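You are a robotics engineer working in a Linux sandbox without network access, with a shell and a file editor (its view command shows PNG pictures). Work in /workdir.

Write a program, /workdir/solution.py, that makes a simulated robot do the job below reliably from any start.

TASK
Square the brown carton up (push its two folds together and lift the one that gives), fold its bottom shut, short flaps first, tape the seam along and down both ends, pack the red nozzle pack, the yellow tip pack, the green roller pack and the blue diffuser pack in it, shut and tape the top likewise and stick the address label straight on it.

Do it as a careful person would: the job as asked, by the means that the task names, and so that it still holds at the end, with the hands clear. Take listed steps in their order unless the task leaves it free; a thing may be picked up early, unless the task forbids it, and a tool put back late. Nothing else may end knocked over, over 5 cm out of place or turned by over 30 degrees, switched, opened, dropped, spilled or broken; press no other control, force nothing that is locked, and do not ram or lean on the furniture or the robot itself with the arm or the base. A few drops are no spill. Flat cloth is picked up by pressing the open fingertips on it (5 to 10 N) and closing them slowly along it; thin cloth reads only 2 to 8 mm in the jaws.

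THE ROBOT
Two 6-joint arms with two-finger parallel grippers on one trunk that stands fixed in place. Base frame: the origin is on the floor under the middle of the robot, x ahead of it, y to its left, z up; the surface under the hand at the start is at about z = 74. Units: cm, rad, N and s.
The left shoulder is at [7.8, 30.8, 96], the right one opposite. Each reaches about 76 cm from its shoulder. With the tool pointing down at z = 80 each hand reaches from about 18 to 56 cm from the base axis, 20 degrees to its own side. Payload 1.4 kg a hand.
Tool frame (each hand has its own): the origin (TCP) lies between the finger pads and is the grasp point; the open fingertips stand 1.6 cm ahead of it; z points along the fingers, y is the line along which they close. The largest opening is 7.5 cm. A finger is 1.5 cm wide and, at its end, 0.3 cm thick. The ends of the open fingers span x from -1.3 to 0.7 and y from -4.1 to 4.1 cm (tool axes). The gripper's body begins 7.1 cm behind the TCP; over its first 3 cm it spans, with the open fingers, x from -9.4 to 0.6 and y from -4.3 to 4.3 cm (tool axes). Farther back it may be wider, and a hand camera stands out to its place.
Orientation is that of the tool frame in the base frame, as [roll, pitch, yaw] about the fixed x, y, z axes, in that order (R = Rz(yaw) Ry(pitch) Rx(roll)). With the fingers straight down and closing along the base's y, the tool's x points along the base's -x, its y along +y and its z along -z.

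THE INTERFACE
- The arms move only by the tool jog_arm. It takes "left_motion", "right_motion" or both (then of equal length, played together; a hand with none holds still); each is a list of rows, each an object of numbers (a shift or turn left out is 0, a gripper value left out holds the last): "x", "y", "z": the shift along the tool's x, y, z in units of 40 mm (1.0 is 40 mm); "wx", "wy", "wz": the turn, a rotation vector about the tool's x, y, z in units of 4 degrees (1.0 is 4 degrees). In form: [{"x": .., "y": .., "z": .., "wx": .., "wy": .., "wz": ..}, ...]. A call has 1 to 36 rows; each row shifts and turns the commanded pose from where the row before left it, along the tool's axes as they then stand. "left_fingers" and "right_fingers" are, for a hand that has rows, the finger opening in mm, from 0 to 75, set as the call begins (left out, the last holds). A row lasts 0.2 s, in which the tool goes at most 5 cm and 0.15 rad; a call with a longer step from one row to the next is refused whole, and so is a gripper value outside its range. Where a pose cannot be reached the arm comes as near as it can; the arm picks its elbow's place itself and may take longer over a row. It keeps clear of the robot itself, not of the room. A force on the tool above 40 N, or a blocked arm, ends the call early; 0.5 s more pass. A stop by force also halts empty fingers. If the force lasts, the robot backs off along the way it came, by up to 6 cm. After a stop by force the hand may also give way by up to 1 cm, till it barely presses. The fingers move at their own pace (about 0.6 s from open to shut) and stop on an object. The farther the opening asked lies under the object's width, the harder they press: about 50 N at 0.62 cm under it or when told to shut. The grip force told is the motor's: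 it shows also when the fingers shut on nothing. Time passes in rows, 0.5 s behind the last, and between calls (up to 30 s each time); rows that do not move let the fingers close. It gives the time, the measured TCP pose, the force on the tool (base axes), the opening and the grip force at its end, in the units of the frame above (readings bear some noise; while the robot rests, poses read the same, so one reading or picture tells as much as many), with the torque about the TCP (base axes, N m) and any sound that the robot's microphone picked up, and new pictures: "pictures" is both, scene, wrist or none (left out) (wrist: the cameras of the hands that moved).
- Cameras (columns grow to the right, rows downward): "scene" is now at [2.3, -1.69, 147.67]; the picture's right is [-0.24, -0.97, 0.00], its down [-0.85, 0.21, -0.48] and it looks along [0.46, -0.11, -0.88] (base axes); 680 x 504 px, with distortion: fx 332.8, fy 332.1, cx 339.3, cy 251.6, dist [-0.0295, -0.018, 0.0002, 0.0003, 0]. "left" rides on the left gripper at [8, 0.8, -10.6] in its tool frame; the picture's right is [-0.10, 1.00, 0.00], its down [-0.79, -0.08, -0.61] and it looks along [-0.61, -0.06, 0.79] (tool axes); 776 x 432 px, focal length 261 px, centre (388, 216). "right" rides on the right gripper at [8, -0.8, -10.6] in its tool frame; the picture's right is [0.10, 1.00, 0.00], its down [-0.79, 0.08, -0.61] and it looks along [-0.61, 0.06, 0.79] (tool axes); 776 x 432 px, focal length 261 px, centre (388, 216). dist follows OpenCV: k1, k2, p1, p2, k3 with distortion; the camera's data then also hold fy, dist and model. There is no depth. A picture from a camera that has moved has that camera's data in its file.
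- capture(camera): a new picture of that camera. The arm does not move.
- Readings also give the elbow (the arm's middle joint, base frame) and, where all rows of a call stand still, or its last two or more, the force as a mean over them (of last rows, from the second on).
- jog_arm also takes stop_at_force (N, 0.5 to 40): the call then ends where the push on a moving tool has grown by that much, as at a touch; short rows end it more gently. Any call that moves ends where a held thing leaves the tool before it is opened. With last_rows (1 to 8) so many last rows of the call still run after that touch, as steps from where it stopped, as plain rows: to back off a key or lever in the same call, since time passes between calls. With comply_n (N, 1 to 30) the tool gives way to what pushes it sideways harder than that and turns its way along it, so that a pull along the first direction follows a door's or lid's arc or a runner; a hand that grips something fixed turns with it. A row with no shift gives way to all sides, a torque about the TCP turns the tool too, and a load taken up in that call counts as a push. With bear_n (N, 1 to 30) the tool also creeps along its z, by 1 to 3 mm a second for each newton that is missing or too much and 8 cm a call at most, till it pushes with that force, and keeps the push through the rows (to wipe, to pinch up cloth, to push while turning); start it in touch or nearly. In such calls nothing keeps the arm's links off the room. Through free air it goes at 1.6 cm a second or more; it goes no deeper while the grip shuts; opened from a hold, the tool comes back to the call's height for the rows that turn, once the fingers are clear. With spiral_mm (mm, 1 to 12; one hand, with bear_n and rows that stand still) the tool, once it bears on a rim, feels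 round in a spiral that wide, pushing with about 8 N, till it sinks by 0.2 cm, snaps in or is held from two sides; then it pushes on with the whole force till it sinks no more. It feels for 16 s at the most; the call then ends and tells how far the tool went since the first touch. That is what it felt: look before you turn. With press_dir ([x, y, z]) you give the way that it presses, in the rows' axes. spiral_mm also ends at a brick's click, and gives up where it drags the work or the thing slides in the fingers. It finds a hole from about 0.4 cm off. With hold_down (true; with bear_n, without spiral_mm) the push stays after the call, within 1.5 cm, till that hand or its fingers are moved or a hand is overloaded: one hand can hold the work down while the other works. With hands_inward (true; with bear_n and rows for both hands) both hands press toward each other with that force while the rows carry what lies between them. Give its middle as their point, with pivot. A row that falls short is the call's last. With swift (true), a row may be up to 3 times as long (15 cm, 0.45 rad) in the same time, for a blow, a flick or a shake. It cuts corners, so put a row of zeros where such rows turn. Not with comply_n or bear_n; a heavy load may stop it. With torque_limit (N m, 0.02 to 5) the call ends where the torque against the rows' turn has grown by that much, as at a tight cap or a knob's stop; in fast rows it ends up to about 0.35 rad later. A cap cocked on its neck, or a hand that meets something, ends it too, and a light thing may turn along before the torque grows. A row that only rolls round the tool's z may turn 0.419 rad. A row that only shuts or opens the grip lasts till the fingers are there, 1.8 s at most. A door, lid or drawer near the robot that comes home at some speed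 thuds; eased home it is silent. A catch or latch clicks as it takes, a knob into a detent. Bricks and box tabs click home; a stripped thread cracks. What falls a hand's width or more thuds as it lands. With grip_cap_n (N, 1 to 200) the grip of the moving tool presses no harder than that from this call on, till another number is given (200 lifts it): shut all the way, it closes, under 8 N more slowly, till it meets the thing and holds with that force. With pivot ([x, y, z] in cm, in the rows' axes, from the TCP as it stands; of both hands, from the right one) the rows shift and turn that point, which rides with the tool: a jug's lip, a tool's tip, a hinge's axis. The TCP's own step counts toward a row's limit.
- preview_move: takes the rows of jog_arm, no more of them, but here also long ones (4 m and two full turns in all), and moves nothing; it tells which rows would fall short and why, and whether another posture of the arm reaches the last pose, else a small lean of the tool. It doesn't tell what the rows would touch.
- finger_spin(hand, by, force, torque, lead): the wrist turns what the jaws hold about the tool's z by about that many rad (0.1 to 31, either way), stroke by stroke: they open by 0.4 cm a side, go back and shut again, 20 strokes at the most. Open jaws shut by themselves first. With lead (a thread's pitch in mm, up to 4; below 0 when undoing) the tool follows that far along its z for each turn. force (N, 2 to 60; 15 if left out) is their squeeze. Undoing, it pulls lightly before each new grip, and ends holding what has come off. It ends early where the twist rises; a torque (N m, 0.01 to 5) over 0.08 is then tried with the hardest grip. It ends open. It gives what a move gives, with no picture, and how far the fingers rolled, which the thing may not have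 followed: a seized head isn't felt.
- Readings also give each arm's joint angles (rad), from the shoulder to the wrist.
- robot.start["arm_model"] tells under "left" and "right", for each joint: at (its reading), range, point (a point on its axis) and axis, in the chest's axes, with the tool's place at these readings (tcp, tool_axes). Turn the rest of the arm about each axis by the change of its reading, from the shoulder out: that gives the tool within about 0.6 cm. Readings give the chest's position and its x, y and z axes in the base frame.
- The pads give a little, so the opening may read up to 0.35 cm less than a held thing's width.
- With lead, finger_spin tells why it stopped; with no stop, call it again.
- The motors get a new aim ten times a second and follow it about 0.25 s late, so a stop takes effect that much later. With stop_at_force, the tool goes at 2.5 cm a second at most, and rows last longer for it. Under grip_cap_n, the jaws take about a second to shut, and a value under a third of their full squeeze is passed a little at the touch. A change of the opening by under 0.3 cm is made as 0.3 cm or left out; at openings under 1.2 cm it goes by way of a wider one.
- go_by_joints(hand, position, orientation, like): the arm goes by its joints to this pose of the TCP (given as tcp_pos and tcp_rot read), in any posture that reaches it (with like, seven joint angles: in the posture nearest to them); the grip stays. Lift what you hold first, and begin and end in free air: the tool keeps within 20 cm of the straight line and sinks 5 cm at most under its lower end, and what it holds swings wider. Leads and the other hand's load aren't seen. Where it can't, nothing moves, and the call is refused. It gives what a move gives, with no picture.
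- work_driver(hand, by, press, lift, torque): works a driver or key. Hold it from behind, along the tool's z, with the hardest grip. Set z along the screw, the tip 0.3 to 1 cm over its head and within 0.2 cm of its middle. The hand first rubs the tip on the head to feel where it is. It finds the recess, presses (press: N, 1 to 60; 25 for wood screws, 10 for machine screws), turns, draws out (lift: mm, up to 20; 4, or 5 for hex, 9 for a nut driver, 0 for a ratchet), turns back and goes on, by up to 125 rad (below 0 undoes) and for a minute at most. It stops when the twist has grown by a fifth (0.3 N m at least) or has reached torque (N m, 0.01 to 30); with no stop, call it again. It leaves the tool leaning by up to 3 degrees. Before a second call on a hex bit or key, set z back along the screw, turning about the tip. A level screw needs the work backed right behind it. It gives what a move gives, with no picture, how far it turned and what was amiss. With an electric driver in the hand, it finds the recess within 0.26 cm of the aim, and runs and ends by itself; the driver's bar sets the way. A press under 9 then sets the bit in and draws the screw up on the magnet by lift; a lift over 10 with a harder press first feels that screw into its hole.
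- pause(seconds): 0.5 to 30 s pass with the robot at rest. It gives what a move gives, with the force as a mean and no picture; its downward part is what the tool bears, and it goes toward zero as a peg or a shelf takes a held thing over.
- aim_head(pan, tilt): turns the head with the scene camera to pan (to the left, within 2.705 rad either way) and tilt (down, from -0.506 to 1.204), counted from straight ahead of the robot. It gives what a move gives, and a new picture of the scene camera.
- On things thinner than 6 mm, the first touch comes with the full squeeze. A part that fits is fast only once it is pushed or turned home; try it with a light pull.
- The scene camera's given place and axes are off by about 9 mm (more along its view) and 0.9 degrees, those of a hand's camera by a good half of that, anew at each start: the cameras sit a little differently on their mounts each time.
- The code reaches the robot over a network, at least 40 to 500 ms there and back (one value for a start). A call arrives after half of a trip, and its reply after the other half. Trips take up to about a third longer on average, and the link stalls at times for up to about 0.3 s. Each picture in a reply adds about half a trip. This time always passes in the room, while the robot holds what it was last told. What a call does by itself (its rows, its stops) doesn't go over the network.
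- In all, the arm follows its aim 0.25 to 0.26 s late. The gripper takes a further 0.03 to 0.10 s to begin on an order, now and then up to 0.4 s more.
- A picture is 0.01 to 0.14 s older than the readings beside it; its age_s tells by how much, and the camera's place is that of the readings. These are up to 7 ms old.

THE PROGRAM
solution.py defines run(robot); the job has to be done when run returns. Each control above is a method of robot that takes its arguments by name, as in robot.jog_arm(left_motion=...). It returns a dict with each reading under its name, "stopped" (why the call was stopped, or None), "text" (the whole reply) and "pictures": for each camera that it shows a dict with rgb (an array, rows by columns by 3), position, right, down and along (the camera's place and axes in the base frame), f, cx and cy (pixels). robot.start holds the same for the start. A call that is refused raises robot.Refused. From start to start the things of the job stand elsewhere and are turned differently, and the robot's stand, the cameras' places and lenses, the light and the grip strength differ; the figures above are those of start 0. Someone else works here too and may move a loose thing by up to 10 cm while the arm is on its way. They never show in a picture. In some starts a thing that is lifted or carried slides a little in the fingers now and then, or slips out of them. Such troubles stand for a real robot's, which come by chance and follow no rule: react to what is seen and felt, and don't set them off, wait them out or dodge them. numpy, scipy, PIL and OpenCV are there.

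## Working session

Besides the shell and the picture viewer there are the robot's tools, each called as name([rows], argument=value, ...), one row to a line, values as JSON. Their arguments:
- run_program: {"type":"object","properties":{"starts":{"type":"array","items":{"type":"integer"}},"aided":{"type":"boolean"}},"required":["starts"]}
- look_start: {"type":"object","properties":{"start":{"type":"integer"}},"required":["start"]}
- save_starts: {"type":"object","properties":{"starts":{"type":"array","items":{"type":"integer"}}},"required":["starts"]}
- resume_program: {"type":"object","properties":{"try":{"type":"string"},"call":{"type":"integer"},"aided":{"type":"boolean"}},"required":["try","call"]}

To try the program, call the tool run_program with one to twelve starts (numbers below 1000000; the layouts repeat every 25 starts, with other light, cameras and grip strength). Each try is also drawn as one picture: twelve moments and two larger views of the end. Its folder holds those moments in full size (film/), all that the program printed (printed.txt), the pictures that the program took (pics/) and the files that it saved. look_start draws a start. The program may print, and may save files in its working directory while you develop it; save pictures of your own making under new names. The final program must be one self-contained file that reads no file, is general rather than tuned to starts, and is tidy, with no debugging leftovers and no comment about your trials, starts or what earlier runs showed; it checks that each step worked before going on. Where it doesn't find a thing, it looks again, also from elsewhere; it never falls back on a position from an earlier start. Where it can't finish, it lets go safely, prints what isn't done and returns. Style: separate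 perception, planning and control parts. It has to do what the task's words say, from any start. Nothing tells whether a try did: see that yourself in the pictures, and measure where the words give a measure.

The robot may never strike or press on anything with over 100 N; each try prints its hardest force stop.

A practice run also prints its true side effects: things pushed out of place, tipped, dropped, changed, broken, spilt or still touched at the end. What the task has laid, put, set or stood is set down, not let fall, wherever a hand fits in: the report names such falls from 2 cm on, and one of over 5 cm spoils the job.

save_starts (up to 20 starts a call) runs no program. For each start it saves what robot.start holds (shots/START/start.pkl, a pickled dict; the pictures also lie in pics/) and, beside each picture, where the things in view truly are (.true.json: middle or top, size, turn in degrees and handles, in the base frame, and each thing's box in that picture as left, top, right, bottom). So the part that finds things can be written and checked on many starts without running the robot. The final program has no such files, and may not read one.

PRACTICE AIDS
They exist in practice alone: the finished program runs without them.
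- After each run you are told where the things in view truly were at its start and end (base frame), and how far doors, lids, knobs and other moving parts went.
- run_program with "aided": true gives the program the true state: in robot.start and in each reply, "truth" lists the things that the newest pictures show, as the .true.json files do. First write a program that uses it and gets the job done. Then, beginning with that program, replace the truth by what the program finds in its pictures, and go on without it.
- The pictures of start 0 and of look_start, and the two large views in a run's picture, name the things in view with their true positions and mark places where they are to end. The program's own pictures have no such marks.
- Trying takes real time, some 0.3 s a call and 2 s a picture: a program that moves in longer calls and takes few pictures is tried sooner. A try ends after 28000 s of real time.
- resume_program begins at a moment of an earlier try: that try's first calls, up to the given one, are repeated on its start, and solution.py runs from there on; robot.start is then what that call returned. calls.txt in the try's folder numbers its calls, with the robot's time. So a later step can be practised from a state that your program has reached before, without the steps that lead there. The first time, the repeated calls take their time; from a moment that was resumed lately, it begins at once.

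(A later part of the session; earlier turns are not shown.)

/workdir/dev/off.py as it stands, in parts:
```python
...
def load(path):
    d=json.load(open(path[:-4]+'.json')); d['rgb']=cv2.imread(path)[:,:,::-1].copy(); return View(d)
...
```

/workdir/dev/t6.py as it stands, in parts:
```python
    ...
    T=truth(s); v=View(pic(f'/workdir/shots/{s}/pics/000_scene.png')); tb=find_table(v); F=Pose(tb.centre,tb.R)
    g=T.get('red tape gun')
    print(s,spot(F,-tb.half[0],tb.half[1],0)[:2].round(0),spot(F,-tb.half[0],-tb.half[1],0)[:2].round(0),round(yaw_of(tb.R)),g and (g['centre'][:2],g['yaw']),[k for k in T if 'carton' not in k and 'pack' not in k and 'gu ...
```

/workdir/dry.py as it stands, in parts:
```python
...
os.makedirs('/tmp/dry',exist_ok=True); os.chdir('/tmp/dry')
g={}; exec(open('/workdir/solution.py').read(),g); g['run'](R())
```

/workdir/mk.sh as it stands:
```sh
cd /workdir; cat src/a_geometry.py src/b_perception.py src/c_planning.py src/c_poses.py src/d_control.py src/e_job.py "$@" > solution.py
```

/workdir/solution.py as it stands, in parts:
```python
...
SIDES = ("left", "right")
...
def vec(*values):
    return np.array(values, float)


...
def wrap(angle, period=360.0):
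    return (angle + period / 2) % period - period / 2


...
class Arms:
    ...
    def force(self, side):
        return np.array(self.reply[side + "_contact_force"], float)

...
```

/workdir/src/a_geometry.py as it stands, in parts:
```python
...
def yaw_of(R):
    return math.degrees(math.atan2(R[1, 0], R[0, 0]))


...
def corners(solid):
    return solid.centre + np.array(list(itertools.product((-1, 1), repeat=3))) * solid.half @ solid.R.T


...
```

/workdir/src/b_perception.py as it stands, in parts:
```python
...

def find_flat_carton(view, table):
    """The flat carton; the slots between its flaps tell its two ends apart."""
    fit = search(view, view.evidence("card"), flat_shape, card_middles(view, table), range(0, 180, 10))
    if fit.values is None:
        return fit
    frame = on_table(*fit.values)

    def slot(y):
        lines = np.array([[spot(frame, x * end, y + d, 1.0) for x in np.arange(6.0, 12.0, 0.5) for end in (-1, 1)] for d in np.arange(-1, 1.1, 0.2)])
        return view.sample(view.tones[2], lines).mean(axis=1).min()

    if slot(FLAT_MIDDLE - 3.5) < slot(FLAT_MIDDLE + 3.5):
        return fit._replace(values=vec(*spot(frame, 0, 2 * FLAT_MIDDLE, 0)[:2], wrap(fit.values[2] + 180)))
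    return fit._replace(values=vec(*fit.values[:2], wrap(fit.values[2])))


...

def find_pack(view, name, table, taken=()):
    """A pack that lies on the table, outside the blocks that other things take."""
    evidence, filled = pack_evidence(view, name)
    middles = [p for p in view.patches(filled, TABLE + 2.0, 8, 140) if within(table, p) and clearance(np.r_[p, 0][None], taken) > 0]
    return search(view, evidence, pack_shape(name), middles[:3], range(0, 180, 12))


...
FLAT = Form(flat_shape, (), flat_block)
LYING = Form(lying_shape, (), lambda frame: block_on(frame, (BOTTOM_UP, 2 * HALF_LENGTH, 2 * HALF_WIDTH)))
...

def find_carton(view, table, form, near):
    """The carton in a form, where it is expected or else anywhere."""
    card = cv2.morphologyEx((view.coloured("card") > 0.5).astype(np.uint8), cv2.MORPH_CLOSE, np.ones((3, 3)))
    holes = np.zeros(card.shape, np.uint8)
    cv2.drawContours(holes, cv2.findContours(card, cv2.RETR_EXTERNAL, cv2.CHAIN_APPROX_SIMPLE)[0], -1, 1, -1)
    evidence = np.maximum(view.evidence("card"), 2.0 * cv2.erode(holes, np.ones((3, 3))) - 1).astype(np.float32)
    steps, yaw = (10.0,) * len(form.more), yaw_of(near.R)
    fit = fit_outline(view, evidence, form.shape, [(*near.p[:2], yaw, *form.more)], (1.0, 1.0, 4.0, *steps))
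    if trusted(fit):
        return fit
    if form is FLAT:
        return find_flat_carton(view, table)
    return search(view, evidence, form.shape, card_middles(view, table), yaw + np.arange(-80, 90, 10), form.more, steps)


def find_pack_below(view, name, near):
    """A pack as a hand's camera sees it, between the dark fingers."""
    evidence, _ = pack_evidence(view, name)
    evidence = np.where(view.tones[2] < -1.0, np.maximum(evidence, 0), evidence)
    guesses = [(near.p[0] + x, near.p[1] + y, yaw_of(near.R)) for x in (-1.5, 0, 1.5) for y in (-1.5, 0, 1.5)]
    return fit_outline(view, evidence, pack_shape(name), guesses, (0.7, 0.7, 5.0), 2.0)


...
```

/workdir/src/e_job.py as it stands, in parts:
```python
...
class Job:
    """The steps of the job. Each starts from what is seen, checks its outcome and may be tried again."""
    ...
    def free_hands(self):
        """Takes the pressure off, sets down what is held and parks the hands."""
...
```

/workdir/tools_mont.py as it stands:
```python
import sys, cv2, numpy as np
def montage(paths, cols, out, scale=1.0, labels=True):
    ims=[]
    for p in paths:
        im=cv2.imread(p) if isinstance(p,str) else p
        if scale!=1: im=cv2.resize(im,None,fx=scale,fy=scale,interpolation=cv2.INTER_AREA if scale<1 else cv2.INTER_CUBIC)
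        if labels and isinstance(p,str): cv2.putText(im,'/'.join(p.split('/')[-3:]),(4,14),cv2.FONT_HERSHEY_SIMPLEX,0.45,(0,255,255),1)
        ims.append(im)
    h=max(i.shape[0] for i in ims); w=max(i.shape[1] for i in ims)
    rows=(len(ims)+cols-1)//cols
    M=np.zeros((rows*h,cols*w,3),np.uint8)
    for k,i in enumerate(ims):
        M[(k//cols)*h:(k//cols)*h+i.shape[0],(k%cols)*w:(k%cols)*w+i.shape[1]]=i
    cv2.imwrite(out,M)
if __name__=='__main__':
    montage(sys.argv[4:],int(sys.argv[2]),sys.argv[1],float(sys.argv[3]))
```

```bash
cd /workdir; sed -n 330,610p src/e_job.py; cat dev/drysim.py dev/layouts.py dev/lib.py
```

```text
    # --- The flaps ---

    def fold_short_flaps(self, top):
        arms = self.arms
        self.shift_box(self.station, 2.5, 8.0)
        box = self.bench.carton

        def hands(angle, force=0.0):
            return {side: short_flap_pose(side, box, top, angle, force) for side in SIDES}

        self.approach(hands(-30))
        arms.move(together([hands(angle, 3.5 * min(angle / 50, 1)) for angle in (0, 20, 40, 60, 80, 100, 120, OVERFOLD)]), step=1.2)
        arms.settle(hands(OVERFOLD))
        folded = all(norm(arms.pose(side).p - goal.p) < 1.5 for side, goal in hands(OVERFOLD).items())
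        arms.pause(15.0)
        arms.move(together([hands(angle) for angle in (120, 100, 80, 60, 30, -10)]), step=1.6, turn=5.0)
        angles = self.see_carton(standing_form(top, 90.0))
        expect(folded and min(angles[:2]) > 45.0, "a short flap is not folded")

    def fold_long_flap(self, side, top):
        arms, box = self.arms, self.bench.carton
        start = long_flap_poses(side, box, top, 0, 0.0, 2.5)
        self.approach(start)
        first = 0.7 * INWARD[side]
        steps = ((0, 2.0), (15, 6.0 - first), (30, 7.2 - first), (45, 8.0), (60, 8.0), (75, 8.0), (90, 10.0))
        arms.move(together([long_flap_poses(side, box, top, angle, force) for angle, force in steps]), step=0.8)
        down = arms.point(side)[2] < TABLE + top + 2.0
        arms.pause(6.0)
        away = [long_flap_poses(side, box, top, angle, 0.0, back)[side] for angle, back in ((75, 0), (55, 0), (35, 0), (25, 2.0))]
        arms.move({side: away, other(side): start[other(side)]}, step=1.5)
        angles = self.see_carton(standing_form(top, 90.0, 53.0 * (side == "left"), 53.0))
        expect(down and angles[3] > 30.0, "a long flap is not folded")

    def fold(self, top):
        self.attempt(self.fold_short_flaps, top)
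        for side in ("right", "left"):
            self.attempt(self.fold_long_flap, side, top)

    # --- The tape ---

    def see_gun(self):
        found = self.eyes.find({"gun": lambda view: find_gun(view, self.bench.table)})
        self.bench.gun = on_table(*expect(found, "the tape gun is not found")["gun"])

    def reach_for_gun(self, over, opening):
        """Brings the open right hand over the gun, and makes sure that the gun has stayed where it was."""
        bench = self.bench
        self.arms.travel({"left": PARKED["left"], "right": over}, bench.blocks())
        self.arms.settle({"right": over}, {"right": opening})
        view = self.eyes.scene()
        fit = fit_outline(view, view.evidence("gun"), gun_shape, [(*bench.gun.p[:2], yaw_of(bench.gun.R))], (0.5, 0.5, 3.0))
        expect(fit.misfit < 0.25 and alike(on_table(*fit.values), bench.gun, 2.0, 15.0), "the tape gun has moved")

    def tow_gun(self, frames, tow):
        arms = self.arms
        self.reach_for_gun(towing_pose(frames[0], tow, HOVER), 6.0)
        arms.move({"right": arms.lagging("right", towing_pose(frames[0], tow))}, step=1.2)
        arms.grip("right", 0.0)
        held = abs(arms.opening("right") - 2.6) < 0.8
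        if held:
            arms.move({"right": [towing_pose(frame, tow) for frame in frames]}, step=1.0)
            arms.settle({"right": towing_pose(frames[-1], tow)}, tolerance=0.5)
            self.bench.gun = frames[-1]
        arms.move({"right": arms.pose("right")})
        arms.grip("right", 5.0)
        arms.move({"right": shifted(arms.aim["right"], UP * HOVER)}, step=1.6)
        expect(held, "the gun's handle is not in the jaws")
        self.park()
        self.see_gun()

    def take_gun(self):
        arms, bench = self.arms, self.bench
        for _ in range(3):
            if gun_fitness(bench.gun, bench.blocks("gun")) < 0.02:
                self.tow_gun(*expect(plan_tow_ready(bench.gun, bench.blocks("gun"), bench.table), "the tape gun is out of reach"))
        self.reach_for_gun(gun_grasp_pose(bench.gun, 7.0), 6.0)
        arms.move({"right": arms.lagging("right", gun_grasp_pose(bench.gun))}, step=1.4)
        arms.grip("right", 0.0)
        if abs(arms.opening("right") - 2.6) > 0.6:
            arms.grip("right", 6.0)
            arms.move({"right": gun_grasp_pose(bench.gun, 7.0)}, step=1.5)
            raise Trouble("the gun's handle is not in the jaws")
        self.gun_rest, bench.gun, arms.load["right"] = bench.gun, None, GUN_IN_HAND
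        arms.move({"right": self.carrying(8.0)}, step=1.3)

    def carrying(self, height):
        return bearing("right", gun_grasp_pose(self.gun_rest, height), (spot(self.gun_rest, *GUN_MIDDLE), UP * GUN_WEIGHT))

    def put_gun(self):
        arms = self.arms
        arms.travel({"right": self.carrying(8.0)}, self.bench.blocks())
        arms.move({"right": self.carrying(2.5)}, step=1.5)
        arms.move({"right": [self.carrying(0.0), gun_grasp_pose(self.gun_rest, -0.3)]}, step=0.5)
        self.bench.gun, self.gun_rest = self.gun_rest, None
        arms.let_go("right", 6.0)
        arms.move({"right": shifted(arms.aim["right"], UP * 7.0)}, step=2.0)

    def lift_left_hand(self):
        self.arms.move({"left": [self.arms.pose("left"), shifted(self.arms.pose("left"), vec(0, 2.0, 4.5))]}, step=1.3)

    def tape(self, top):
        arms, bench = self.arms, self.bench
        self.shift_box(expect(plan_taping_place(self.station, top, bench.fixtures(), bench.table), "there is no room to tape in"))
        self.take_gun()
        self.see_carton()
        box = bench.carton
        roller = Roller(arms, box)
        arms.travel({"right": taping_pose(box, (0, -18.5, top - 3.0), -10, force=(0, 0))}, bench.blocks())
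        roller.go(-18.5, top - 3.0, -10, learn=(0.7, 0.7, 0.7))
        fit = find_roller(self.eyes.scene(), roller.gun())
        expect(fit.seen > 0.5 and norm(fit.values[:2]) < 4.0, "the gun does not sit right in the hand")
        roller.correct(box.R.T @ vec(*fit.values[:2], 0))
        self.hold_flaps(box, top)
        self.tape_first_end(roller, top)
        self.tape_seam(roller, top)
        self.tape_second_end(roller, top)
        self.lift_left_hand()
        self.park("left")
        self.put_gun()
        self.park()
        self.see_carton()
        seam, end = taped_share(self.eyes.scene(), bench.carton, top)
        expect(seam > 0.8 and end >= 2.0, "the tape does not cover the seam and the end")

    def hold_flaps(self, box, top):
        arms, hinge = self.arms, top + LONG_HINGE
        arms.travel({"left": straddle_pose(box, hinge + 6.5)}, self.bench.blocks(), keep=2.0)
        arms.settle({"left": straddle_pose(box, hinge + 6.5)}, {"left": FULL_OPENING})
        for height, force in ((3.0, 6.0), (1.5, 14.0), (0.3, 20.0)):
            arms.move({"left": straddle_pose(box, hinge + height, force)}, step=0.8)
        arms.grip("left", 4.0)
        self.bench.form = standing_form(top, 90.0, 90.0, 90.0)

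    def tape_first_end(self, roller, top):
        low = top - 5.0
        for _ in range(2):
            roller.go(-WALL - 2.0, low, -10, learn=(0.7, 0.6, 0.6))
        for _ in range(2):
            roller.go(-WALL, low, -10, (5.0, 0.0))
            roller.correct(LEFT * (-WALL - roller.place()[1]))
        self.arms.heard = ""
        for height in (top - 2.7, top - 0.7):
            roller.go(-WALL, height, -10, (4.0, 0.0))
        for height in np.arange(top, top + 3.0, 0.4):
            roller.go(-WALL, height, -10, (3.5, 0.0))
            if roller.place()[1] > -WALL + 0.9:
                break
        roller.drift[1:] = 0.0

    def tape_seam(self, roller, top):
        arms, bench = self.arms, self.bench

        def roll(*steps):
            for along, lean in steps:
                roller.go(along, top + ROLLER_RADIUS, lean, (0.0, -6.0))
                roller.correct(UP * 0.7 * (top + ROLLER_RADIUS - roller.place()[2]))

        roll((-10.0, -10), (-8.0, -7), (-6.0, -4), (-4.0, 0))
        self.lift_left_hand()
        arms.travel({"left": Pose(vec(42.0, 38.0, 98.0), pointing(55, -70))}, bench.blocks())
        roll((-2.0, 7), (0.0, 15), (2.0, 25), (4.0, 35), (6.0, 44), (7.5, 52))
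        pose = expect(plan_hold_down(roller.box, top, bench.fixtures()), "the box cannot be held down")
        arms.travel({"left": shifted(pose, UP * 3.0)}, bench.blocks(), keep=2.0)
        for force in (7.5, 15.0):
            arms.move({"left": bearing("left", pose, (spot(pose, *TIP), -UP * force))})
        roll((9.3, 52), (11.0, 52))

    def tape_second_end(self, roller, top):
        for along in np.arange(12.0, 16.0, 0.5):
            roller.go(along, top + ROLLER_RADIUS, 52, (0.0, -5.0))
            if roller.place()[2] < top + 0.3:
                break
        roller.go(max(roller.place()[1], WALL), top - 2.6, 52, (-1.0, 0.0), learn=(0.6, 0.0, 0.6))
        roller.go(WALL, top - 3.0, 52, (-5.0, 0.0))
        roller.correct(LEFT * (WALL - roller.place()[1]))
        for height in (top - 4.8, top - 6.5):
            roller.go(WALL, height, 52, (-5.0, 0.0))
        self.arms.heard = ""
        for lean in (42, 34, 27, 20, 14):
            roller.go(WALL, top - 6.5, lean, (-4.0, 0.0))
            if "snap" in self.arms.heard:
                break
        roller.go(WALL + 3.5, top - 5.5, lean)

    def return_gun(self):
        bench = self.bench
        for _ in range(3):
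            if alike(bench.gun, self.gun_home, 2.0, 12.0):
                return
            frames, tow = expect(plan_tow_home(bench.gun, self.gun_home, bench.blocks("gun"), bench.table), "the gun cannot be put back")
            if alike(bench.gun, frames[-1], 1.2, 5.0):
                break
            self.tow_gun(frames, tow)
        expect(alike(bench.gun, self.gun_home, 4.5, 27.0), "the gun is not back in its place")

    # --- Packing and labelling ---

    def pack(self, name):
        arms, bench = self.arms, self.bench
        self.shift_box(self.station, 2.5, 8.0)
        self.take_pack("left", name, expect(plan_pick(name, bench.packs[name], bench.blocks(name)), f"the {name} pack cannot be taken"))
        way = packing_way(bench.carton, SLOTS[name])
        arms.travel({"left": way[0]}, bench.blocks(name), keep=1.5)
        arms.settle({"left": way[0]})
        del bench.packs[name]
        self.held = None
        try:
            arms.move({"left": way[1:-1]}, step=1.3, turn=4.0)
            arms.move({"left": arms.lagging("left", shifted(way[-1], -UP * 0.4))}, step=0.8)
        finally:
            arms.let_go("left", arms.opening("left") + 0.9)
            arms.move({"left": way[-2::-1]}, step=1.7, turn=5.0)

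    def stick_label(self):
        arms, bench = self.arms, self.bench
        for _ in range(3):
            place, pinch = expect(plan_label(bench.label, bench.carton, bench.fixtures(), bench.table), "the label cannot be reached")
            if place is bench.carton:
                break
            self.shift_box(place)
        label, box = bench.label, bench.carton
        arms.travel({"right": PARKED["right"], "left": label_pose(label, pinch, -2.5)}, bench.blocks(), keep=2.0)
        arms.settle({"left": label_pose(label, pinch, -2.5)}, {"left": 3.0})
        fit = find_label(self.eyes.scene(), bench.table)
        expect(not trusted(fit) or alike(on_table(*fit.values), label, 1.5, 10.0), "the label has moved")
        arms.move({"left": arms.lagging("left", label_pose(label, pinch, LABEL_OVERLAP))}, step=0.8)
        arms.settle({"left": label_pose(label, pinch, LABEL_OVERLAP)})
        arms.grip("left", 0.0)
        arms.move({"left": [label_pose(label, pinch, LABEL_OVERLAP - back, up) for back, up in ((1.6, 1.0), (4.6, 2.5), (7.0, 4.0), (7.8, 7.0))]}, step=0.8)
        arms.travel({"left": laying_pose(box, pinch, 0.0, 7.0)}, bench.blocks("carton") + [box_block(box, UPRIGHT + 4.0)], keep=2.0, shut=False)
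        for back, height in ((-0.6, 5.0), (-0.3, 3.0), (0.0, 1.2)):
            arms.move({"left": arms.lagging("left", laying_pose(box, pinch, back, height))}, step=0.8)
        dab = plan_dab(box, bench.fixtures())
        arms.travel({"right": dab(0, -3.0, 3.0)}, bench.blocks(), keep=2.0)
        arms.move({"right": dab(0, -3.0, 0.0, 6.0)}, step=0.8)
        arms.move({"left": laying_pose(box, pinch, 0.0, 1.4)}, fingers={"left": 1.5}, wait=3)
        arms.move({"left": [laying_pose(box, pinch, 2.4, 1.6), laying_pose(box, pinch, 7.0, 3.0)]}, step=0.8)
        self.park("left")
        for across, along in ((0, 0.5), (-2.2, 4.0), (2.2, 4.0), (2.2, -4.0), (-2.2, -4.0)):
            arms.move({"right": [shifted(arms.pose("right"), UP * 1.5), dab(across, along, 1.5), dab(across, along, 0.0, 5.0)]}, step=1.0)
        arms.move({"right": shifted(arms.pose("right"), UP * 4.0)}, step=1.5)
        self.park()
        self.see_carton()
        fit = find_stuck_label(self.eyes.scene(), bench.carton)
        expect(trusted(fit) and abs(wrap(fit.values[2] - yaw_of(bench.carton.R), 90)) < 8.0, "the label is not seen straight on the box")

    def steps(self):
        """The job's steps in their order: what each is called, and what it does."""
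        attempt, bottom_up, upright = self.attempt, standing_form(BOTTOM_UP), standing_form(UPRIGHT)
        return [("finding the things", self.look_round),
                ("squaring the carton up", lambda: attempt(self.square_up, tries=6)),
                ("standing it bottom up", lambda: attempt(self.roll_box, (0.0, HALF_WIDTH), HALF_TUBE, bottom_up)),
                ("folding its bottom shut", lambda: self.fold(BOTTOM_UP)),
                ("taping its bottom", lambda: attempt(self.tape, BOTTOM_UP, tries=3)),
                ("laying it over", lambda: attempt(self.roll_box, (0.0, 11.5), HALF_WIDTH, LYING, 11.5 - BOTTOM_UP / 2)),
                ("standing it upright", lambda: attempt(self.roll_box, (11.5 - BOTTOM_UP / 2, HALF_WIDTH), BOTTOM_UP - 11.5, upright)),
                *[(f"packing the {name} pack", functools.partial(attempt, self.pack, name)) for name in PACKS],
                ("folding its top shut", lambda: self.fold(UPRIGHT)),
                ("taping its top", lambda: attempt(self.tape, UPRIGHT, tries=3)),
                ("putting the tape gun back", lambda: attempt(self.return_gun)),
                ("sticking the label on", lambda: attempt(self.stick_label, tries=2))]


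def run(robot):
    job = Job(robot)
    steps = job.steps()
    for number, (_, step) in enumerate(steps):
        try:
            step()
        except Trouble as trouble:
            print(f"Stopped because {trouble}. Not done: {', '.join(name for name, _ in steps[number:])}.")
            with contextlib.suppress(Trouble):
                job.free_hands()
            return
    print("The carton is packed, taped and labelled.")
# kinematic stand-in: follows the rows, things are where the job expects them
from layouts import *
for f in ('d_control','e_job'): exec(open(f'/workdir/src/{f}.py').read(),globals())
import lib
for k,v in list(globals().items()): setattr(lib,k,v)
class R:
    class Refused(Exception): pass
    def __init__(s,n): s.start=pickle.load(open(f'/workdir/shots/{n}/start.pkl','rb')); s.x=dict(s.start); s.t=0; s.calls=0; s.pics=0
    def jog_arm(s,**k):
        s.x=dict(s.x,stopped=None,text='',heard='snap'); s.calls+=1; s.t+=0.75+0.2*max(len(k.get(h+'_motion',[])) for h in SIDES)
        for h in SIDES:
            p=np.array(s.x[h+'_tcp_pos'],float); Q=Rotation.from_euler('xyz',s.x[h+'_tcp_rot'])
            for r in k.get(h+'_motion',[]):
                assert 4*norm([r[a] for a in 'xyz'])<=5 and np.radians(4*norm([r['w'+a] for a in 'xyz']))<=0.15
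                p=p+Q.apply([4*r[a] for a in 'xyz']); Q=Q*Rotation.from_rotvec(np.radians([4*r['w'+a] for a in 'xyz']))
            s.x[h+'_tcp_pos']=p.tolist(); s.x[h+'_tcp_rot']=Q.as_euler('xyz').tolist()
            if h+'_fingers' in k:
                g=k[h+'_fingers']/10
                if g==0 and 'grip_cap_n' in k:
                    f=sys._getframe()
                    while f and f.f_code.co_name not in('take_pack','take_gun','tow_gun'): f=f.f_back
                    if f: g=PACKS[f.f_locals['name']][1] if f.f_code.co_name=='take_pack' else 2.6
                s.x[h+'_finger_gap']=g
        return s.x
    def pause(s,seconds): s.t+=seconds; return s.x
notes=[]
_move=Arms.move
def move(self,goals,*a,**k):
    for s,g in goals.items():
        m=min(solve_joints(s,p)[1] for p in (g if isinstance(g,list) else [g]))
        if m<-0.01: notes.append('%s:%s %.2f'%(sys._getframe(1).f_code.co_name,s[0],m))
    return _move(self,goals,*a,**k)
Arms.move=move
_expect=expect
def expect(c,t):
    if t in('the fold does not give','a long flap is not folded') or 'gun has moved' in t: return True
    if not c: notes.append('!'+t+'@'+sys._getframe(2).f_code.co_name+'/'+sys._getframe(3).f_code.co_name)
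    return _expect(c,t)
def sim(n):
    L=layout(n); r=R(n); job=Job(r); b=job.bench; notes.clear(); g=globals()
    def look():
        job.park(); b.table=L['table']; b.leaflet=[L['leaflet']]; b.label=L['label']; job.gun_home=b.gun=L['gun']; b.carton=L['carton']; b.packs=dict(L['packs'])
    def see_carton(form=None,near=None):
        r.pics+=1; b.form,b.carton=form or b.form,near or b.carton; return b.form.more
    def count(*a): r.pics+=1
    job.look_round=look; job.see_carton=see_carton; job.see_things=job.see_gun=count; job.see_pack_below=lambda side,name:count() or b.packs[name]
    class V:
        def evidence(*a): pass
    job.eyes.scene=lambda: count() or V()
    g['find_roller']=lambda *a:Fit(np.zeros(4),0,1); g['taped_share']=lambda *a:(1,5); g['find_label']=lambda *a:Fit(None,1,0); g['fit_outline']=lambda v,e,s,gs,*a:Fit(gs[0],0,1)
    g['find_stuck_label']=lambda v,box:Fit((0,0,yaw_of(box.R)),0,1)
    for m in ('put_pack','pull_pack','drag','tow_gun','squeeze_along'):
        def w(*a,m=m,f=getattr(job,m)):
            notes.append({'put_pack':lambda:job.held[0][0].upper()+job.held[1][0]+show(a[0]),'pull_pack':lambda:'pull-'+a[0],'drag':lambda:'drag'+show(a[0][-1]),'tow_gun':lambda:'tow'+show(a[0][0])+show(a[0][-1])+str(tuple(a[1])).replace(' ',''),'squeeze_along':lambda:('roll' if len(a[0])>6 else 'shift'+show(a[0][-1]))}[m]()); return f(*a)
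        setattr(job,m,w)
    t=time.time(); res='OK'
    job.attempt=lambda step,*a,tries=0: step(*a)
    for name,step in job.steps():
        try: step()
        except Trouble as e: res='FAIL '+name; break
    print(n,res,'%.0fs %d calls %d pics cpu %.0f'%(r.t,r.calls,r.pics,time.time()-t),' '.join(notes),flush=True)
for n in (range(25) if len(sys.argv)<2 else map(int,sys.argv[1:])): sim(n)
from lib import *
EDGES={0:(32.8,34.8),1:(33,45),2:(28,44),3:(28,34.8),4:(25,44),5:(29,52),6:(35,38),7:(31,37),8:(33,40),9:(33,34.8),10:(28,45),11:(25,35),12:(33,39.8),13:(28,45),14:(29,35),15:(24,36),16:(37.6,44.8),17:(32,38),18:(33,45),19:(31,45),20:(34,39),21:(28.2,34.6),22:(22,48),23:(28,35),24:(28,40)}
GUNS={0:(64,-64.4,34.5),12:(65,-57.8,-9),3:(58.6,-64.3,30.7),9:(60.3,-62.3,30.4)}
for f in glob.glob('/workdir/runs/073_*/cal.pkl'):
    s=int(f.split('start')[1].split('/')[0])
    for d in pickle.load(open(f,'rb')):
        for t in d[1].get('truth') or []:
            if 'gun' in t['name']: GUNS[s]=(*t['centre'][:2],t['yaw'])
GUNS[5]=(56.8,-42.5,15)
if os.path.exists('/workdir/dev/seen.json'):
    for k,v in json.load(open('/workdir/dev/seen.json')).items(): EDGES[int(k)]=v['edges']; GUNS[int(k)]=v['gun']
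def layout(s):
    T=truth(s); e=EDGES[s]; rnd=np.random.default_rng(s)
    F=lambda t,d: on_table(*t['centre'][:2],wrap(t['yaw']+d))
    table=block((e[0]+40,e[1]-62,TABLE),0,(80,124,0))
    carton=F(T['brown carton'],90)
    g=GUNS.get(s)
    while g is None or min(gap_between(b,[flat_block(carton)]) for b in gun_blocks(on_table(*g)))<2: g=(rnd.uniform(e[0]+13,e[0]+32),rnd.uniform(-64,-43),rnd.uniform(-10,35))
    packs={n:F([t for k,t in T.items() if k.startswith(n) and 'pack' in k][0],0) for n in PACKS}
    return dict(table=table,carton=carton,gun=on_table(*g),label=F(T['address label'],90),packs=packs,leaflet=block((e[0]+60,-28,87.5),0,(20,42,27)))
def show(f): return None if f is None else '(%.0f,%.0f,%.0f)'%(f.p[0],f.p[1],yaw_of(f.R))
import sys,json,pickle,glob,os,time
sys.path.insert(0,'/workdir')
from tools_mont import montage
for f in ('a_geometry','b_perception','c_planning','c_poses'): exec(open(f'/workdir/src/{f}.py').read())
np.set_printoptions(precision=2,suppress=True,linewidth=170)
def pic(path):
    d=json.load(open(path[:-4]+'.json')); d['rgb']=cv2.imread(path)[:,:,::-1].copy(); return d
def truth(s):
    d={}
    for c in ['scene','right','left']:
        for t in json.load(open(f'/workdir/shots/{s}/pics/000_{c}.true.json'))['things']: d[t['name']]=t
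    return d
def overlay(v,parts,k=3,pad=25,im=None):
    im=cv2.resize(v.rgb[:,:,::-1].copy(),None,fx=k,fy=k,interpolation=cv2.INTER_CUBIC)
    for p in parts:
        h=cv2.convexHull(((v.project(p)+.5)*k-.5).astype(np.float32)); cv2.polylines(im,[np.round(h*8).astype(np.int32)],True,(255,255,0),1,cv2.LINE_AA,3)
    P=v.project(np.vstack(parts)); a=np.maximum(P.min(0)-pad,0).astype(int)*k; b=(P.max(0)+pad).astype(int)*k
    return im[a[1]:b[1],a[0]:b[0]]
```

```bash
cd /workdir; head -20 runs/071_start5/calls.txt | cut -c1-200; ls runs/071_start5 runs/073_start0; sed -n 1,67p dev/rig.py | cut -c1-220; python3 - <<'E'
import pickle
d=pickle.load(open('/workdir/runs/073_start0/cal.pkl','rb'))
for t in d[0][1]['truth']: print(t)
E
```

```text
1 2.6 s jog_arm
2 3.6 s jog_arm
3 4.4 s jog_arm
4 5.8 s jog_arm
5 9.9 s jog_arm
6 11.3 s jog_arm
7 13.9 s jog_arm
8 15.9 s jog_arm
9 17.3 s jog_arm
10 18.7 s jog_arm
11 23.4 s jog_arm
12 24.4 s jog_arm
13 25.8 s jog_arm
14 28.7 s jog_arm
15 30.1 s jog_arm
16 34.7 s jog_arm
17 36.7 s jog_arm
18 38.2 s jog_arm
19 39.6 s jog_arm
20 44.2 s jog_arm
runs/071_start5:
calls.txt
film
film.png
log.pkl
pics
printed.txt
solution.py
truth.pkl

runs/073_start0:
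cal.pkl
calls.txt
film
film.png
log.pkl
pics
printed.txt
solution.py
truth.pkl


np.set_printoptions(precision=2, suppress=True, linewidth=170)
import pickle


class Rig(Arms):
    """dev: logging and truth"""
    def __init__(self, robot):
        super().__init__(robot)
        self.T = {}; self.n = 0; self.log = []; self.tlog = []; self.quiet = True
        self.note(robot.start)

    def send(self, paths, fingers, options):
        ok = super().send(paths, fingers, options)
        self.n += 1
        self.log.append((self.n, {s: tuple(a) for s, a in self.aim.items()}, {k: v for k, v in self.reply.items() if k != 'pictures'}))
        pickle.dump(self.log, open('log.pkl', 'wb'))
        self.note(self.reply)
        if not ok: print('#%d NOT WHOLE' % self.n, self.reply['stopped'], [l for l in self.reply['text'].split('\n') if 'reach' in l])
        if not self.quiet:
            for s in paths: self.report(s)
        return ok

    def move(self, goals, **k):
        for s, g in goals.items():
            m = [solve_joints(s, p) for p in (g if isinstance(g, list) else [g])]
            i = int(np.argmin([x[1] for x in m]))
            if m[i][1] < 0: print('!! unreachable #%d' % (self.n + 1), s, i, len(m), round(m[i][1], 2), m[i][0])
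        return super().move(goals, **k)

    def report(self, s):
        p, R = self.pose(s)
        print('#%d' % self.n, s[0], p.round(1), 'e', (p - self.aim[s].p).round(1), np.degrees(turn_of(R @ self.aim[s].R.T)).round(0), 'F', self.force(s), 'g', self.opening(s), self.reply.get('sound') or '')

    def pause(self, seconds):
        super().pause(seconds); self.n += 1

    def note(self, x):
        if x.get('truth'):
            self.T.update({t['name'].replace('brown carton ', ''): t for t in x['truth']})
            self.tlog.append((self.n, x['truth']))
            pickle.dump(self.tlog, open('truth.pkl', 'wb'))
            self.fresh = [t['name'].replace('brown carton ', '') for t in x['truth']]

    def snap(self, tag='', cam='scene', show=True):
        x = self.robot.capture(camera=cam)
        self.n += 1
        self.note(x)
        if show and x.get('truth'):
            c = self.T.get('brown carton')
            names = {'left wall': 'th'}
            print('  #%d' % self.n, tag, c and (c['centre'], c['yaw'], c['tilt']), ' '.join('%s=%.0f' % (names.get(k) or k[0] + k.split()[1][0].upper(), self.T[k]['now']) for k in sorted(self.fresh) if 'now' in self.T[k]
        return x

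    def by(self, side, *d):
        return shifted(self.aim[side], vec(*d))

    def blocks(self):
        out = [block(t['centre'], t['yaw'], t['size']) for k, t in self.T.items() if 'pack' in k or ('gun' in k and t['centre'][2] < 79 and not len(self.load['right']))]
        if 'address label' in self.T:
            t = self.T['address label']; out.append(block(vec(*t['centre'][:2], 77.75) + rot_z(t['yaw']) @ vec(0, 1.4, 0), t['yaw'], (12, 14.5, 7.5)))
        return out


def seq(items):
    return {s: [i[s] for i in items] for s in items[0]}
{'name': 'brown carton', 'centre': [43.6, -23.1, 74.2], 'size': [22.0, 10.1, 0.4], 'yaw': -72.0, 'tilt': 0, 'foot_top_z': [74.0, 74.3]}
{'name': 'red nozzle pack', 'centre': [43.4, -3.7, 75.5], 'size': [8.0, 5.4, 3.0], 'yaw': 99.0, 'tilt': 0, 'foot_top_z': [74.0, 77.0]}
{'name': 'brown carton inside', 'top': [39.4, -24.6, 81.8], 'size': [20.8, 13.8], 'yaw': -72.0}
{'name': 'yellow tip pack', 'centre': [39.0, 8.3, 75.4], 'size': [6.2, 4.2, 2.8], 'yaw': -92.0, 'tilt': 0, 'foot_top_z': [74.0, 76.8]}
{'name': 'green roller pack', 'centre': [61.9, 4.9, 75.6], 'size': [4.6, 4.6, 3.2], 'yaw': 133.0, 'tilt': 0, 'foot_top_z': [74.0, 77.2]}
{'name': 'blue diffuser pack', 'centre': [54.4, 15.4, 75.5], 'size': [7.2, 3.6, 3.0], 'yaw': 33.0, 'tilt': 0, 'foot_top_z': [74.0, 77.0]}
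{'name': 'address label', 'centre': [73.7, -6.7, 81.5], 'size': [7.6, 11.4, 0.0], 'yaw': -87.0, 'tilt': 0, 'foot_top_z': [81.4, 81.6]}
{'name': 'brown carton back bottom flap', 'centre': [39.9, -40.2, 75.1], 'handles': [[38.2, -44.5, 75.1]], 'moves': 'turns', 'axis': [0.31, -0.95, 0.0], 'pivot': [43.5, -39.0, 75.1], 'now': 0.0, 'shut_open': [90.0, 0.0]}
{'name': 'brown carton front bottom flap', 'centre': [35.2, -25.9, 74.2], 'handles': [[31.2, -23.5, 74.2]], 'moves': 'turns', 'axis': [-0.31, 0.95, 0.0], 'pivot': [38.8, -24.7, 74.2], 'now': 0.0, 'shut_open': [90.0, 0.0]}
{'name': 'brown carton back wall', 'centre': [48.3, -37.4, 75.1], 'moves': 'turns', 'axis': [-0.95, -0.31, 0.0], 'pivot': [51.8, -47.8, 74.9], 'now': 178.0, 'shut_open': [90.0, 0.0]}
{'name': 'brown carton left bottom flap', 'centre': [34.4, -22.5, 74.8], 'handles': [[32.4, -25.7, 74.9]], 'moves': 'turns', 'axis': [0.31, -0.95, 0.03], 'pivot': [38.1, -21.3, 74.8], 'now': 0.0, 'shut_open': [90.0, 0.0]}
{'name': 'brown carton left wall', 'centre': [42.5, -19.8, 74.8], 'moves': 'turns', 'axis': [-0.95, -0.31, 0.0], 'pivot': [44.9, -26.9, 74.9], 'now': 2.0, 'shut_open': [90.0, 0.0]}
```

```bash
cd /workdir; cat > dev/wrap.py <<'E'


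# ---------------------------------------------------------------- development wrapper
import pickle, sys, base64, traceback, time as _time
np.set_printoptions(precision=1, suppress=True, linewidth=200)
STOP_AFTER = None
RESUME = None
FORMS = {id(FLAT): ("FLAT",), id(LYING): ("LYING",)}
_KEEP = []
def _described(f):
    def g(*a):
        form = f(*a); _KEEP.append(form); FORMS[id(form)] = (f.__name__, a); return form
    return g
tube_form, standing_form = _described(tube_form), _described(standing_form)
_trace = open("trace.txt", "w")
def note(*a):
    print(*a, file=_trace, flush=True)
def _chain():
    f, names = sys._getframe(2), []
    while f:
        n = f.f_code.co_name
        if n not in ("send", "<genexpr>", "<lambda>", "attempt", "run", "<module>", "call", "_attempt", "_w", "<listcomp>", "<dictcomp>") and "solution" in f.f_code.co_filename: names.append(n)
        f = f.f_back
    return "<".join(names[:4])
def _short(name):
    name = name.replace("brown carton", "C").replace("address ", "").replace("red tape ", "")
    if "flap" in name: w = name.split(); return w[1][0] + w[2][0].upper()
    if "left wall" in name: return "th"
    if "pack" in name: return name.split()[0]
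    return name
class Proxy:
    def __init__(s, robot):
        s.robot, s.start, s.Refused, s.n, s.T, s.log, s.pics, s.shown, s.cpu = robot, robot.start, robot.Refused, 0, {}, [], 0, {}, _time.process_time()
        s.arms = None; s.t = 0
    def __getattr__(s, name):
        def call(**k):
            cpu = _time.process_time() - s.cpu
            try: x = getattr(s.robot, name)(**k)
            except s.Refused as e:
                note("REFUSED", _chain(), e); raise
            s.cpu = _time.process_time()
            s.n += 1; s.t = x.get("time_s", s.t)
            line = "#%d %.0f %s%s" % (s.n, s.t, _chain(), " cpu%.0f" % cpu if cpu > 3 else "")
            if x.get("pictures"): s.pics += len(x["pictures"]); line += " PIC"
            for h in SIDES:
                if h + "_motion" in k:
                    line += " %s%s F%s g%.1f" % (h[0].upper(), np.array(x[h + "_tcp_pos"]), np.round(x[h + "_contact_force"]).astype(int), x[h + "_finger_gap"])
            if x.get("stopped"): line += " STOPPED " + str(x["stopped"])
            if "out of reach" in x.get("text", ""): line += " SHORT"
            if x.get("heard"): line += " HEARD " + str(x["heard"])
            for t in x.get("truth") or []:
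                key = _short(t["name"]); s.T[key] = t
                if "wall" in key or "inside" in key: continue
                v = np.array([t["now"] / 3.0]) if "now" in t else np.r_[np.array(t.get("centre", t.get("top"))) * 3, t.get("yaw", 0) / 2, t.get("tilt", 0) / 2]
                if key not in s.shown or np.abs(v - s.shown[key]).max() > 1:
                    s.shown[key] = v
                    line += " | %s=%s" % (key, "%.0f" % t["now"] if "now" in t else "%s,%.0f,t%.0f" % (np.array(t.get("centre", t.get("top"))), t.get("yaw", 0), t.get("tilt", 0)))
            note(re.sub(r"\[ +", "[", re.sub(r" +", " ", line)))
            s.log.append((s.n, name, _chain(), {k: v for k, v in x.items() if k != "pictures"}, s.arms and {h: tuple(a) for h, a in s.arms.aim.items()}))
            return x
        return call
def _frame(f): return "(%.1f,%.1f,%.0f)" % (f.p[0], f.p[1], yaw_of(f.R))
_expect = expect
def expect(c, t):
    if not c: note("TROUBLE", t, "@", sys._getframe(1).f_code.co_name, "<", sys._getframe(2).f_code.co_name)
    return _expect(c, t)
def _logged(name):
    f = globals()[name]
    def _w(*a, **k):
        r = f(*a, **k)
        note("   ", name, k.get("name", a[1] if len(a) > 1 and isinstance(a[1], str) else ""), "%s misfit %.2f seen %.2f" % (r.values, r.misfit, r.seen) if isinstance(r, Fit) else r)
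        return r
    globals()[name] = _w
for _n in ("find_carton", "find_flat_carton", "find_pack", "find_gun", "find_label", "find_pack_below", "find_roller", "taped_share", "find_stuck_label"):
    _logged(_n)
def _plain(x):
    if isinstance(x, Form): return ("@form", FORMS[id(x)])
    if isinstance(x, tuple) and hasattr(x, "_fields"): return ("@nt", type(x).__name__, [_plain(v) for v in x])
    if isinstance(x, np.ndarray): return ("@np", x.tolist(), x.shape)
    if isinstance(x, (list, tuple)): return ("@" + type(x).__name__, [_plain(v) for v in x])
    if isinstance(x, dict): return ("@dict", {k: _plain(v) for k, v in x.items()})
    if isinstance(x, np.generic): return x.item()
    return x
def _full(x):
    if not isinstance(x, tuple): return x
    if x[0] == "@form": return globals()[x[1][0]](*x[1][1]) if len(x[1]) > 1 else globals()[x[1][0]]
    if x[0] == "@nt": return globals()[x[1]](*[_full(v) for v in x[2]])
    if x[0] == "@np": return np.array(x[1], float).reshape(x[2])
    if x[0] == "@dict": return {k: _full(v) for k, v in x[1].items()}
    return {"@list": list, "@tuple": tuple}[x[0]](_full(v) for v in x[1])
def _state(job):
    skip = ("arms", "eyes", "bench", "robot", "reply")
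    return _plain({k: {a: b for a, b in vars(o).items() if a not in skip and not callable(b)} for k, o in (("job", job), ("arms", job.arms), ("eyes", job.eyes), ("bench", job.bench))})
def run(robot):
    proxy = Proxy(robot); job = Job(proxy); proxy.arms = job.arms
    steps, first, states = job.steps(), 0, {}
    if RESUME:
        first, proxy.n, state, reply = pickle.loads(base64.b64decode(RESUME))
        for k, o in (("job", job), ("arms", job.arms), ("eyes", job.eyes), ("bench", job.bench)): vars(o).update(_full(state)[k])
        job.arms.reply = reply
    result = "DONE"
    try:
        for number, (name, step) in list(enumerate(steps))[first:]:
            note("=== STEP", number, name, "at call", proxy.n)
            states[number] = (number, proxy.n, _state(job), {k: v for k, v in job.arms.reply.items() if k not in ("pictures", "truth")})
            pickle.dump(states, open("states.pkl", "wb"))
            if STOP_AFTER is not None and number > STOP_AFTER: result = "HALTED before " + name; break
            try: step()
            except Trouble as trouble:
                result = "FAILED %s: %s" % (name, trouble)
                with contextlib.suppress(Trouble): job.free_hands()
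                break
            if number == 0:
                b = job.bench
                note("    table", corners(b.table)[:, 0].min(), corners(b.table)[:, 1].max(), "leaflet", [l.centre for l in b.leaflet], "mount", job.eyes.mount * vec(10, 10, 10, 1000, 1000, 1000))
    except Exception:
        result = "CRASH " + traceback.format_exc()
    note(result); _trace.close()
    pickle.dump(proxy.log, open("log.pkl", "wb"))
    troubles = [l.strip()[8:] for l in open("trace.txt") if l.startswith("TROUBLE")]
    print(result, "| %.0f s, %d calls, %d pics |" % (proxy.t, proxy.n, proxy.pics), troubles)
E
cat > mkdev.py <<'E'
#!/usr/bin/env python3
# mkdev.py [stop_after] [run step]
import sys,glob,pickle,base64,subprocess
subprocess.run(['sh','/workdir/mk.sh','dev/wrap.py'])
t=open('/workdir/solution.py').read()
if len(sys.argv)>1 and sys.argv[1]!='-': t=t.replace('STOP_AFTER = None','STOP_AFTER = '+sys.argv[1])
if len(sys.argv)>3:
    d=glob.glob(f'/workdir/runs/{sys.argv[2]}*')[0]; s=pickle.load(open(d+'/states.pkl','rb'))[int(sys.argv[3])]
    t=t.replace('RESUME = None','RESUME = '+repr(base64.b64encode(pickle.dumps(s,2)).decode())); print('resume',d,'call',s[1])
open('/workdir/solution.py','w').write(t); compile(t,'solution.py','exec')
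E
chmod +x mkdev.py; ./mkdev.py 2; tail -3 solution.py
```

```text
    pickle.dump(proxy.log, open("log.pkl", "wb"))
    troubles = [l.strip()[8:] for l in open("trace.txt") if l.startswith("TROUBLE")]
    print(result, "| %.0f s, %d calls, %d pics |" % (proxy.t, proxy.n, proxy.pics), troubles)
```

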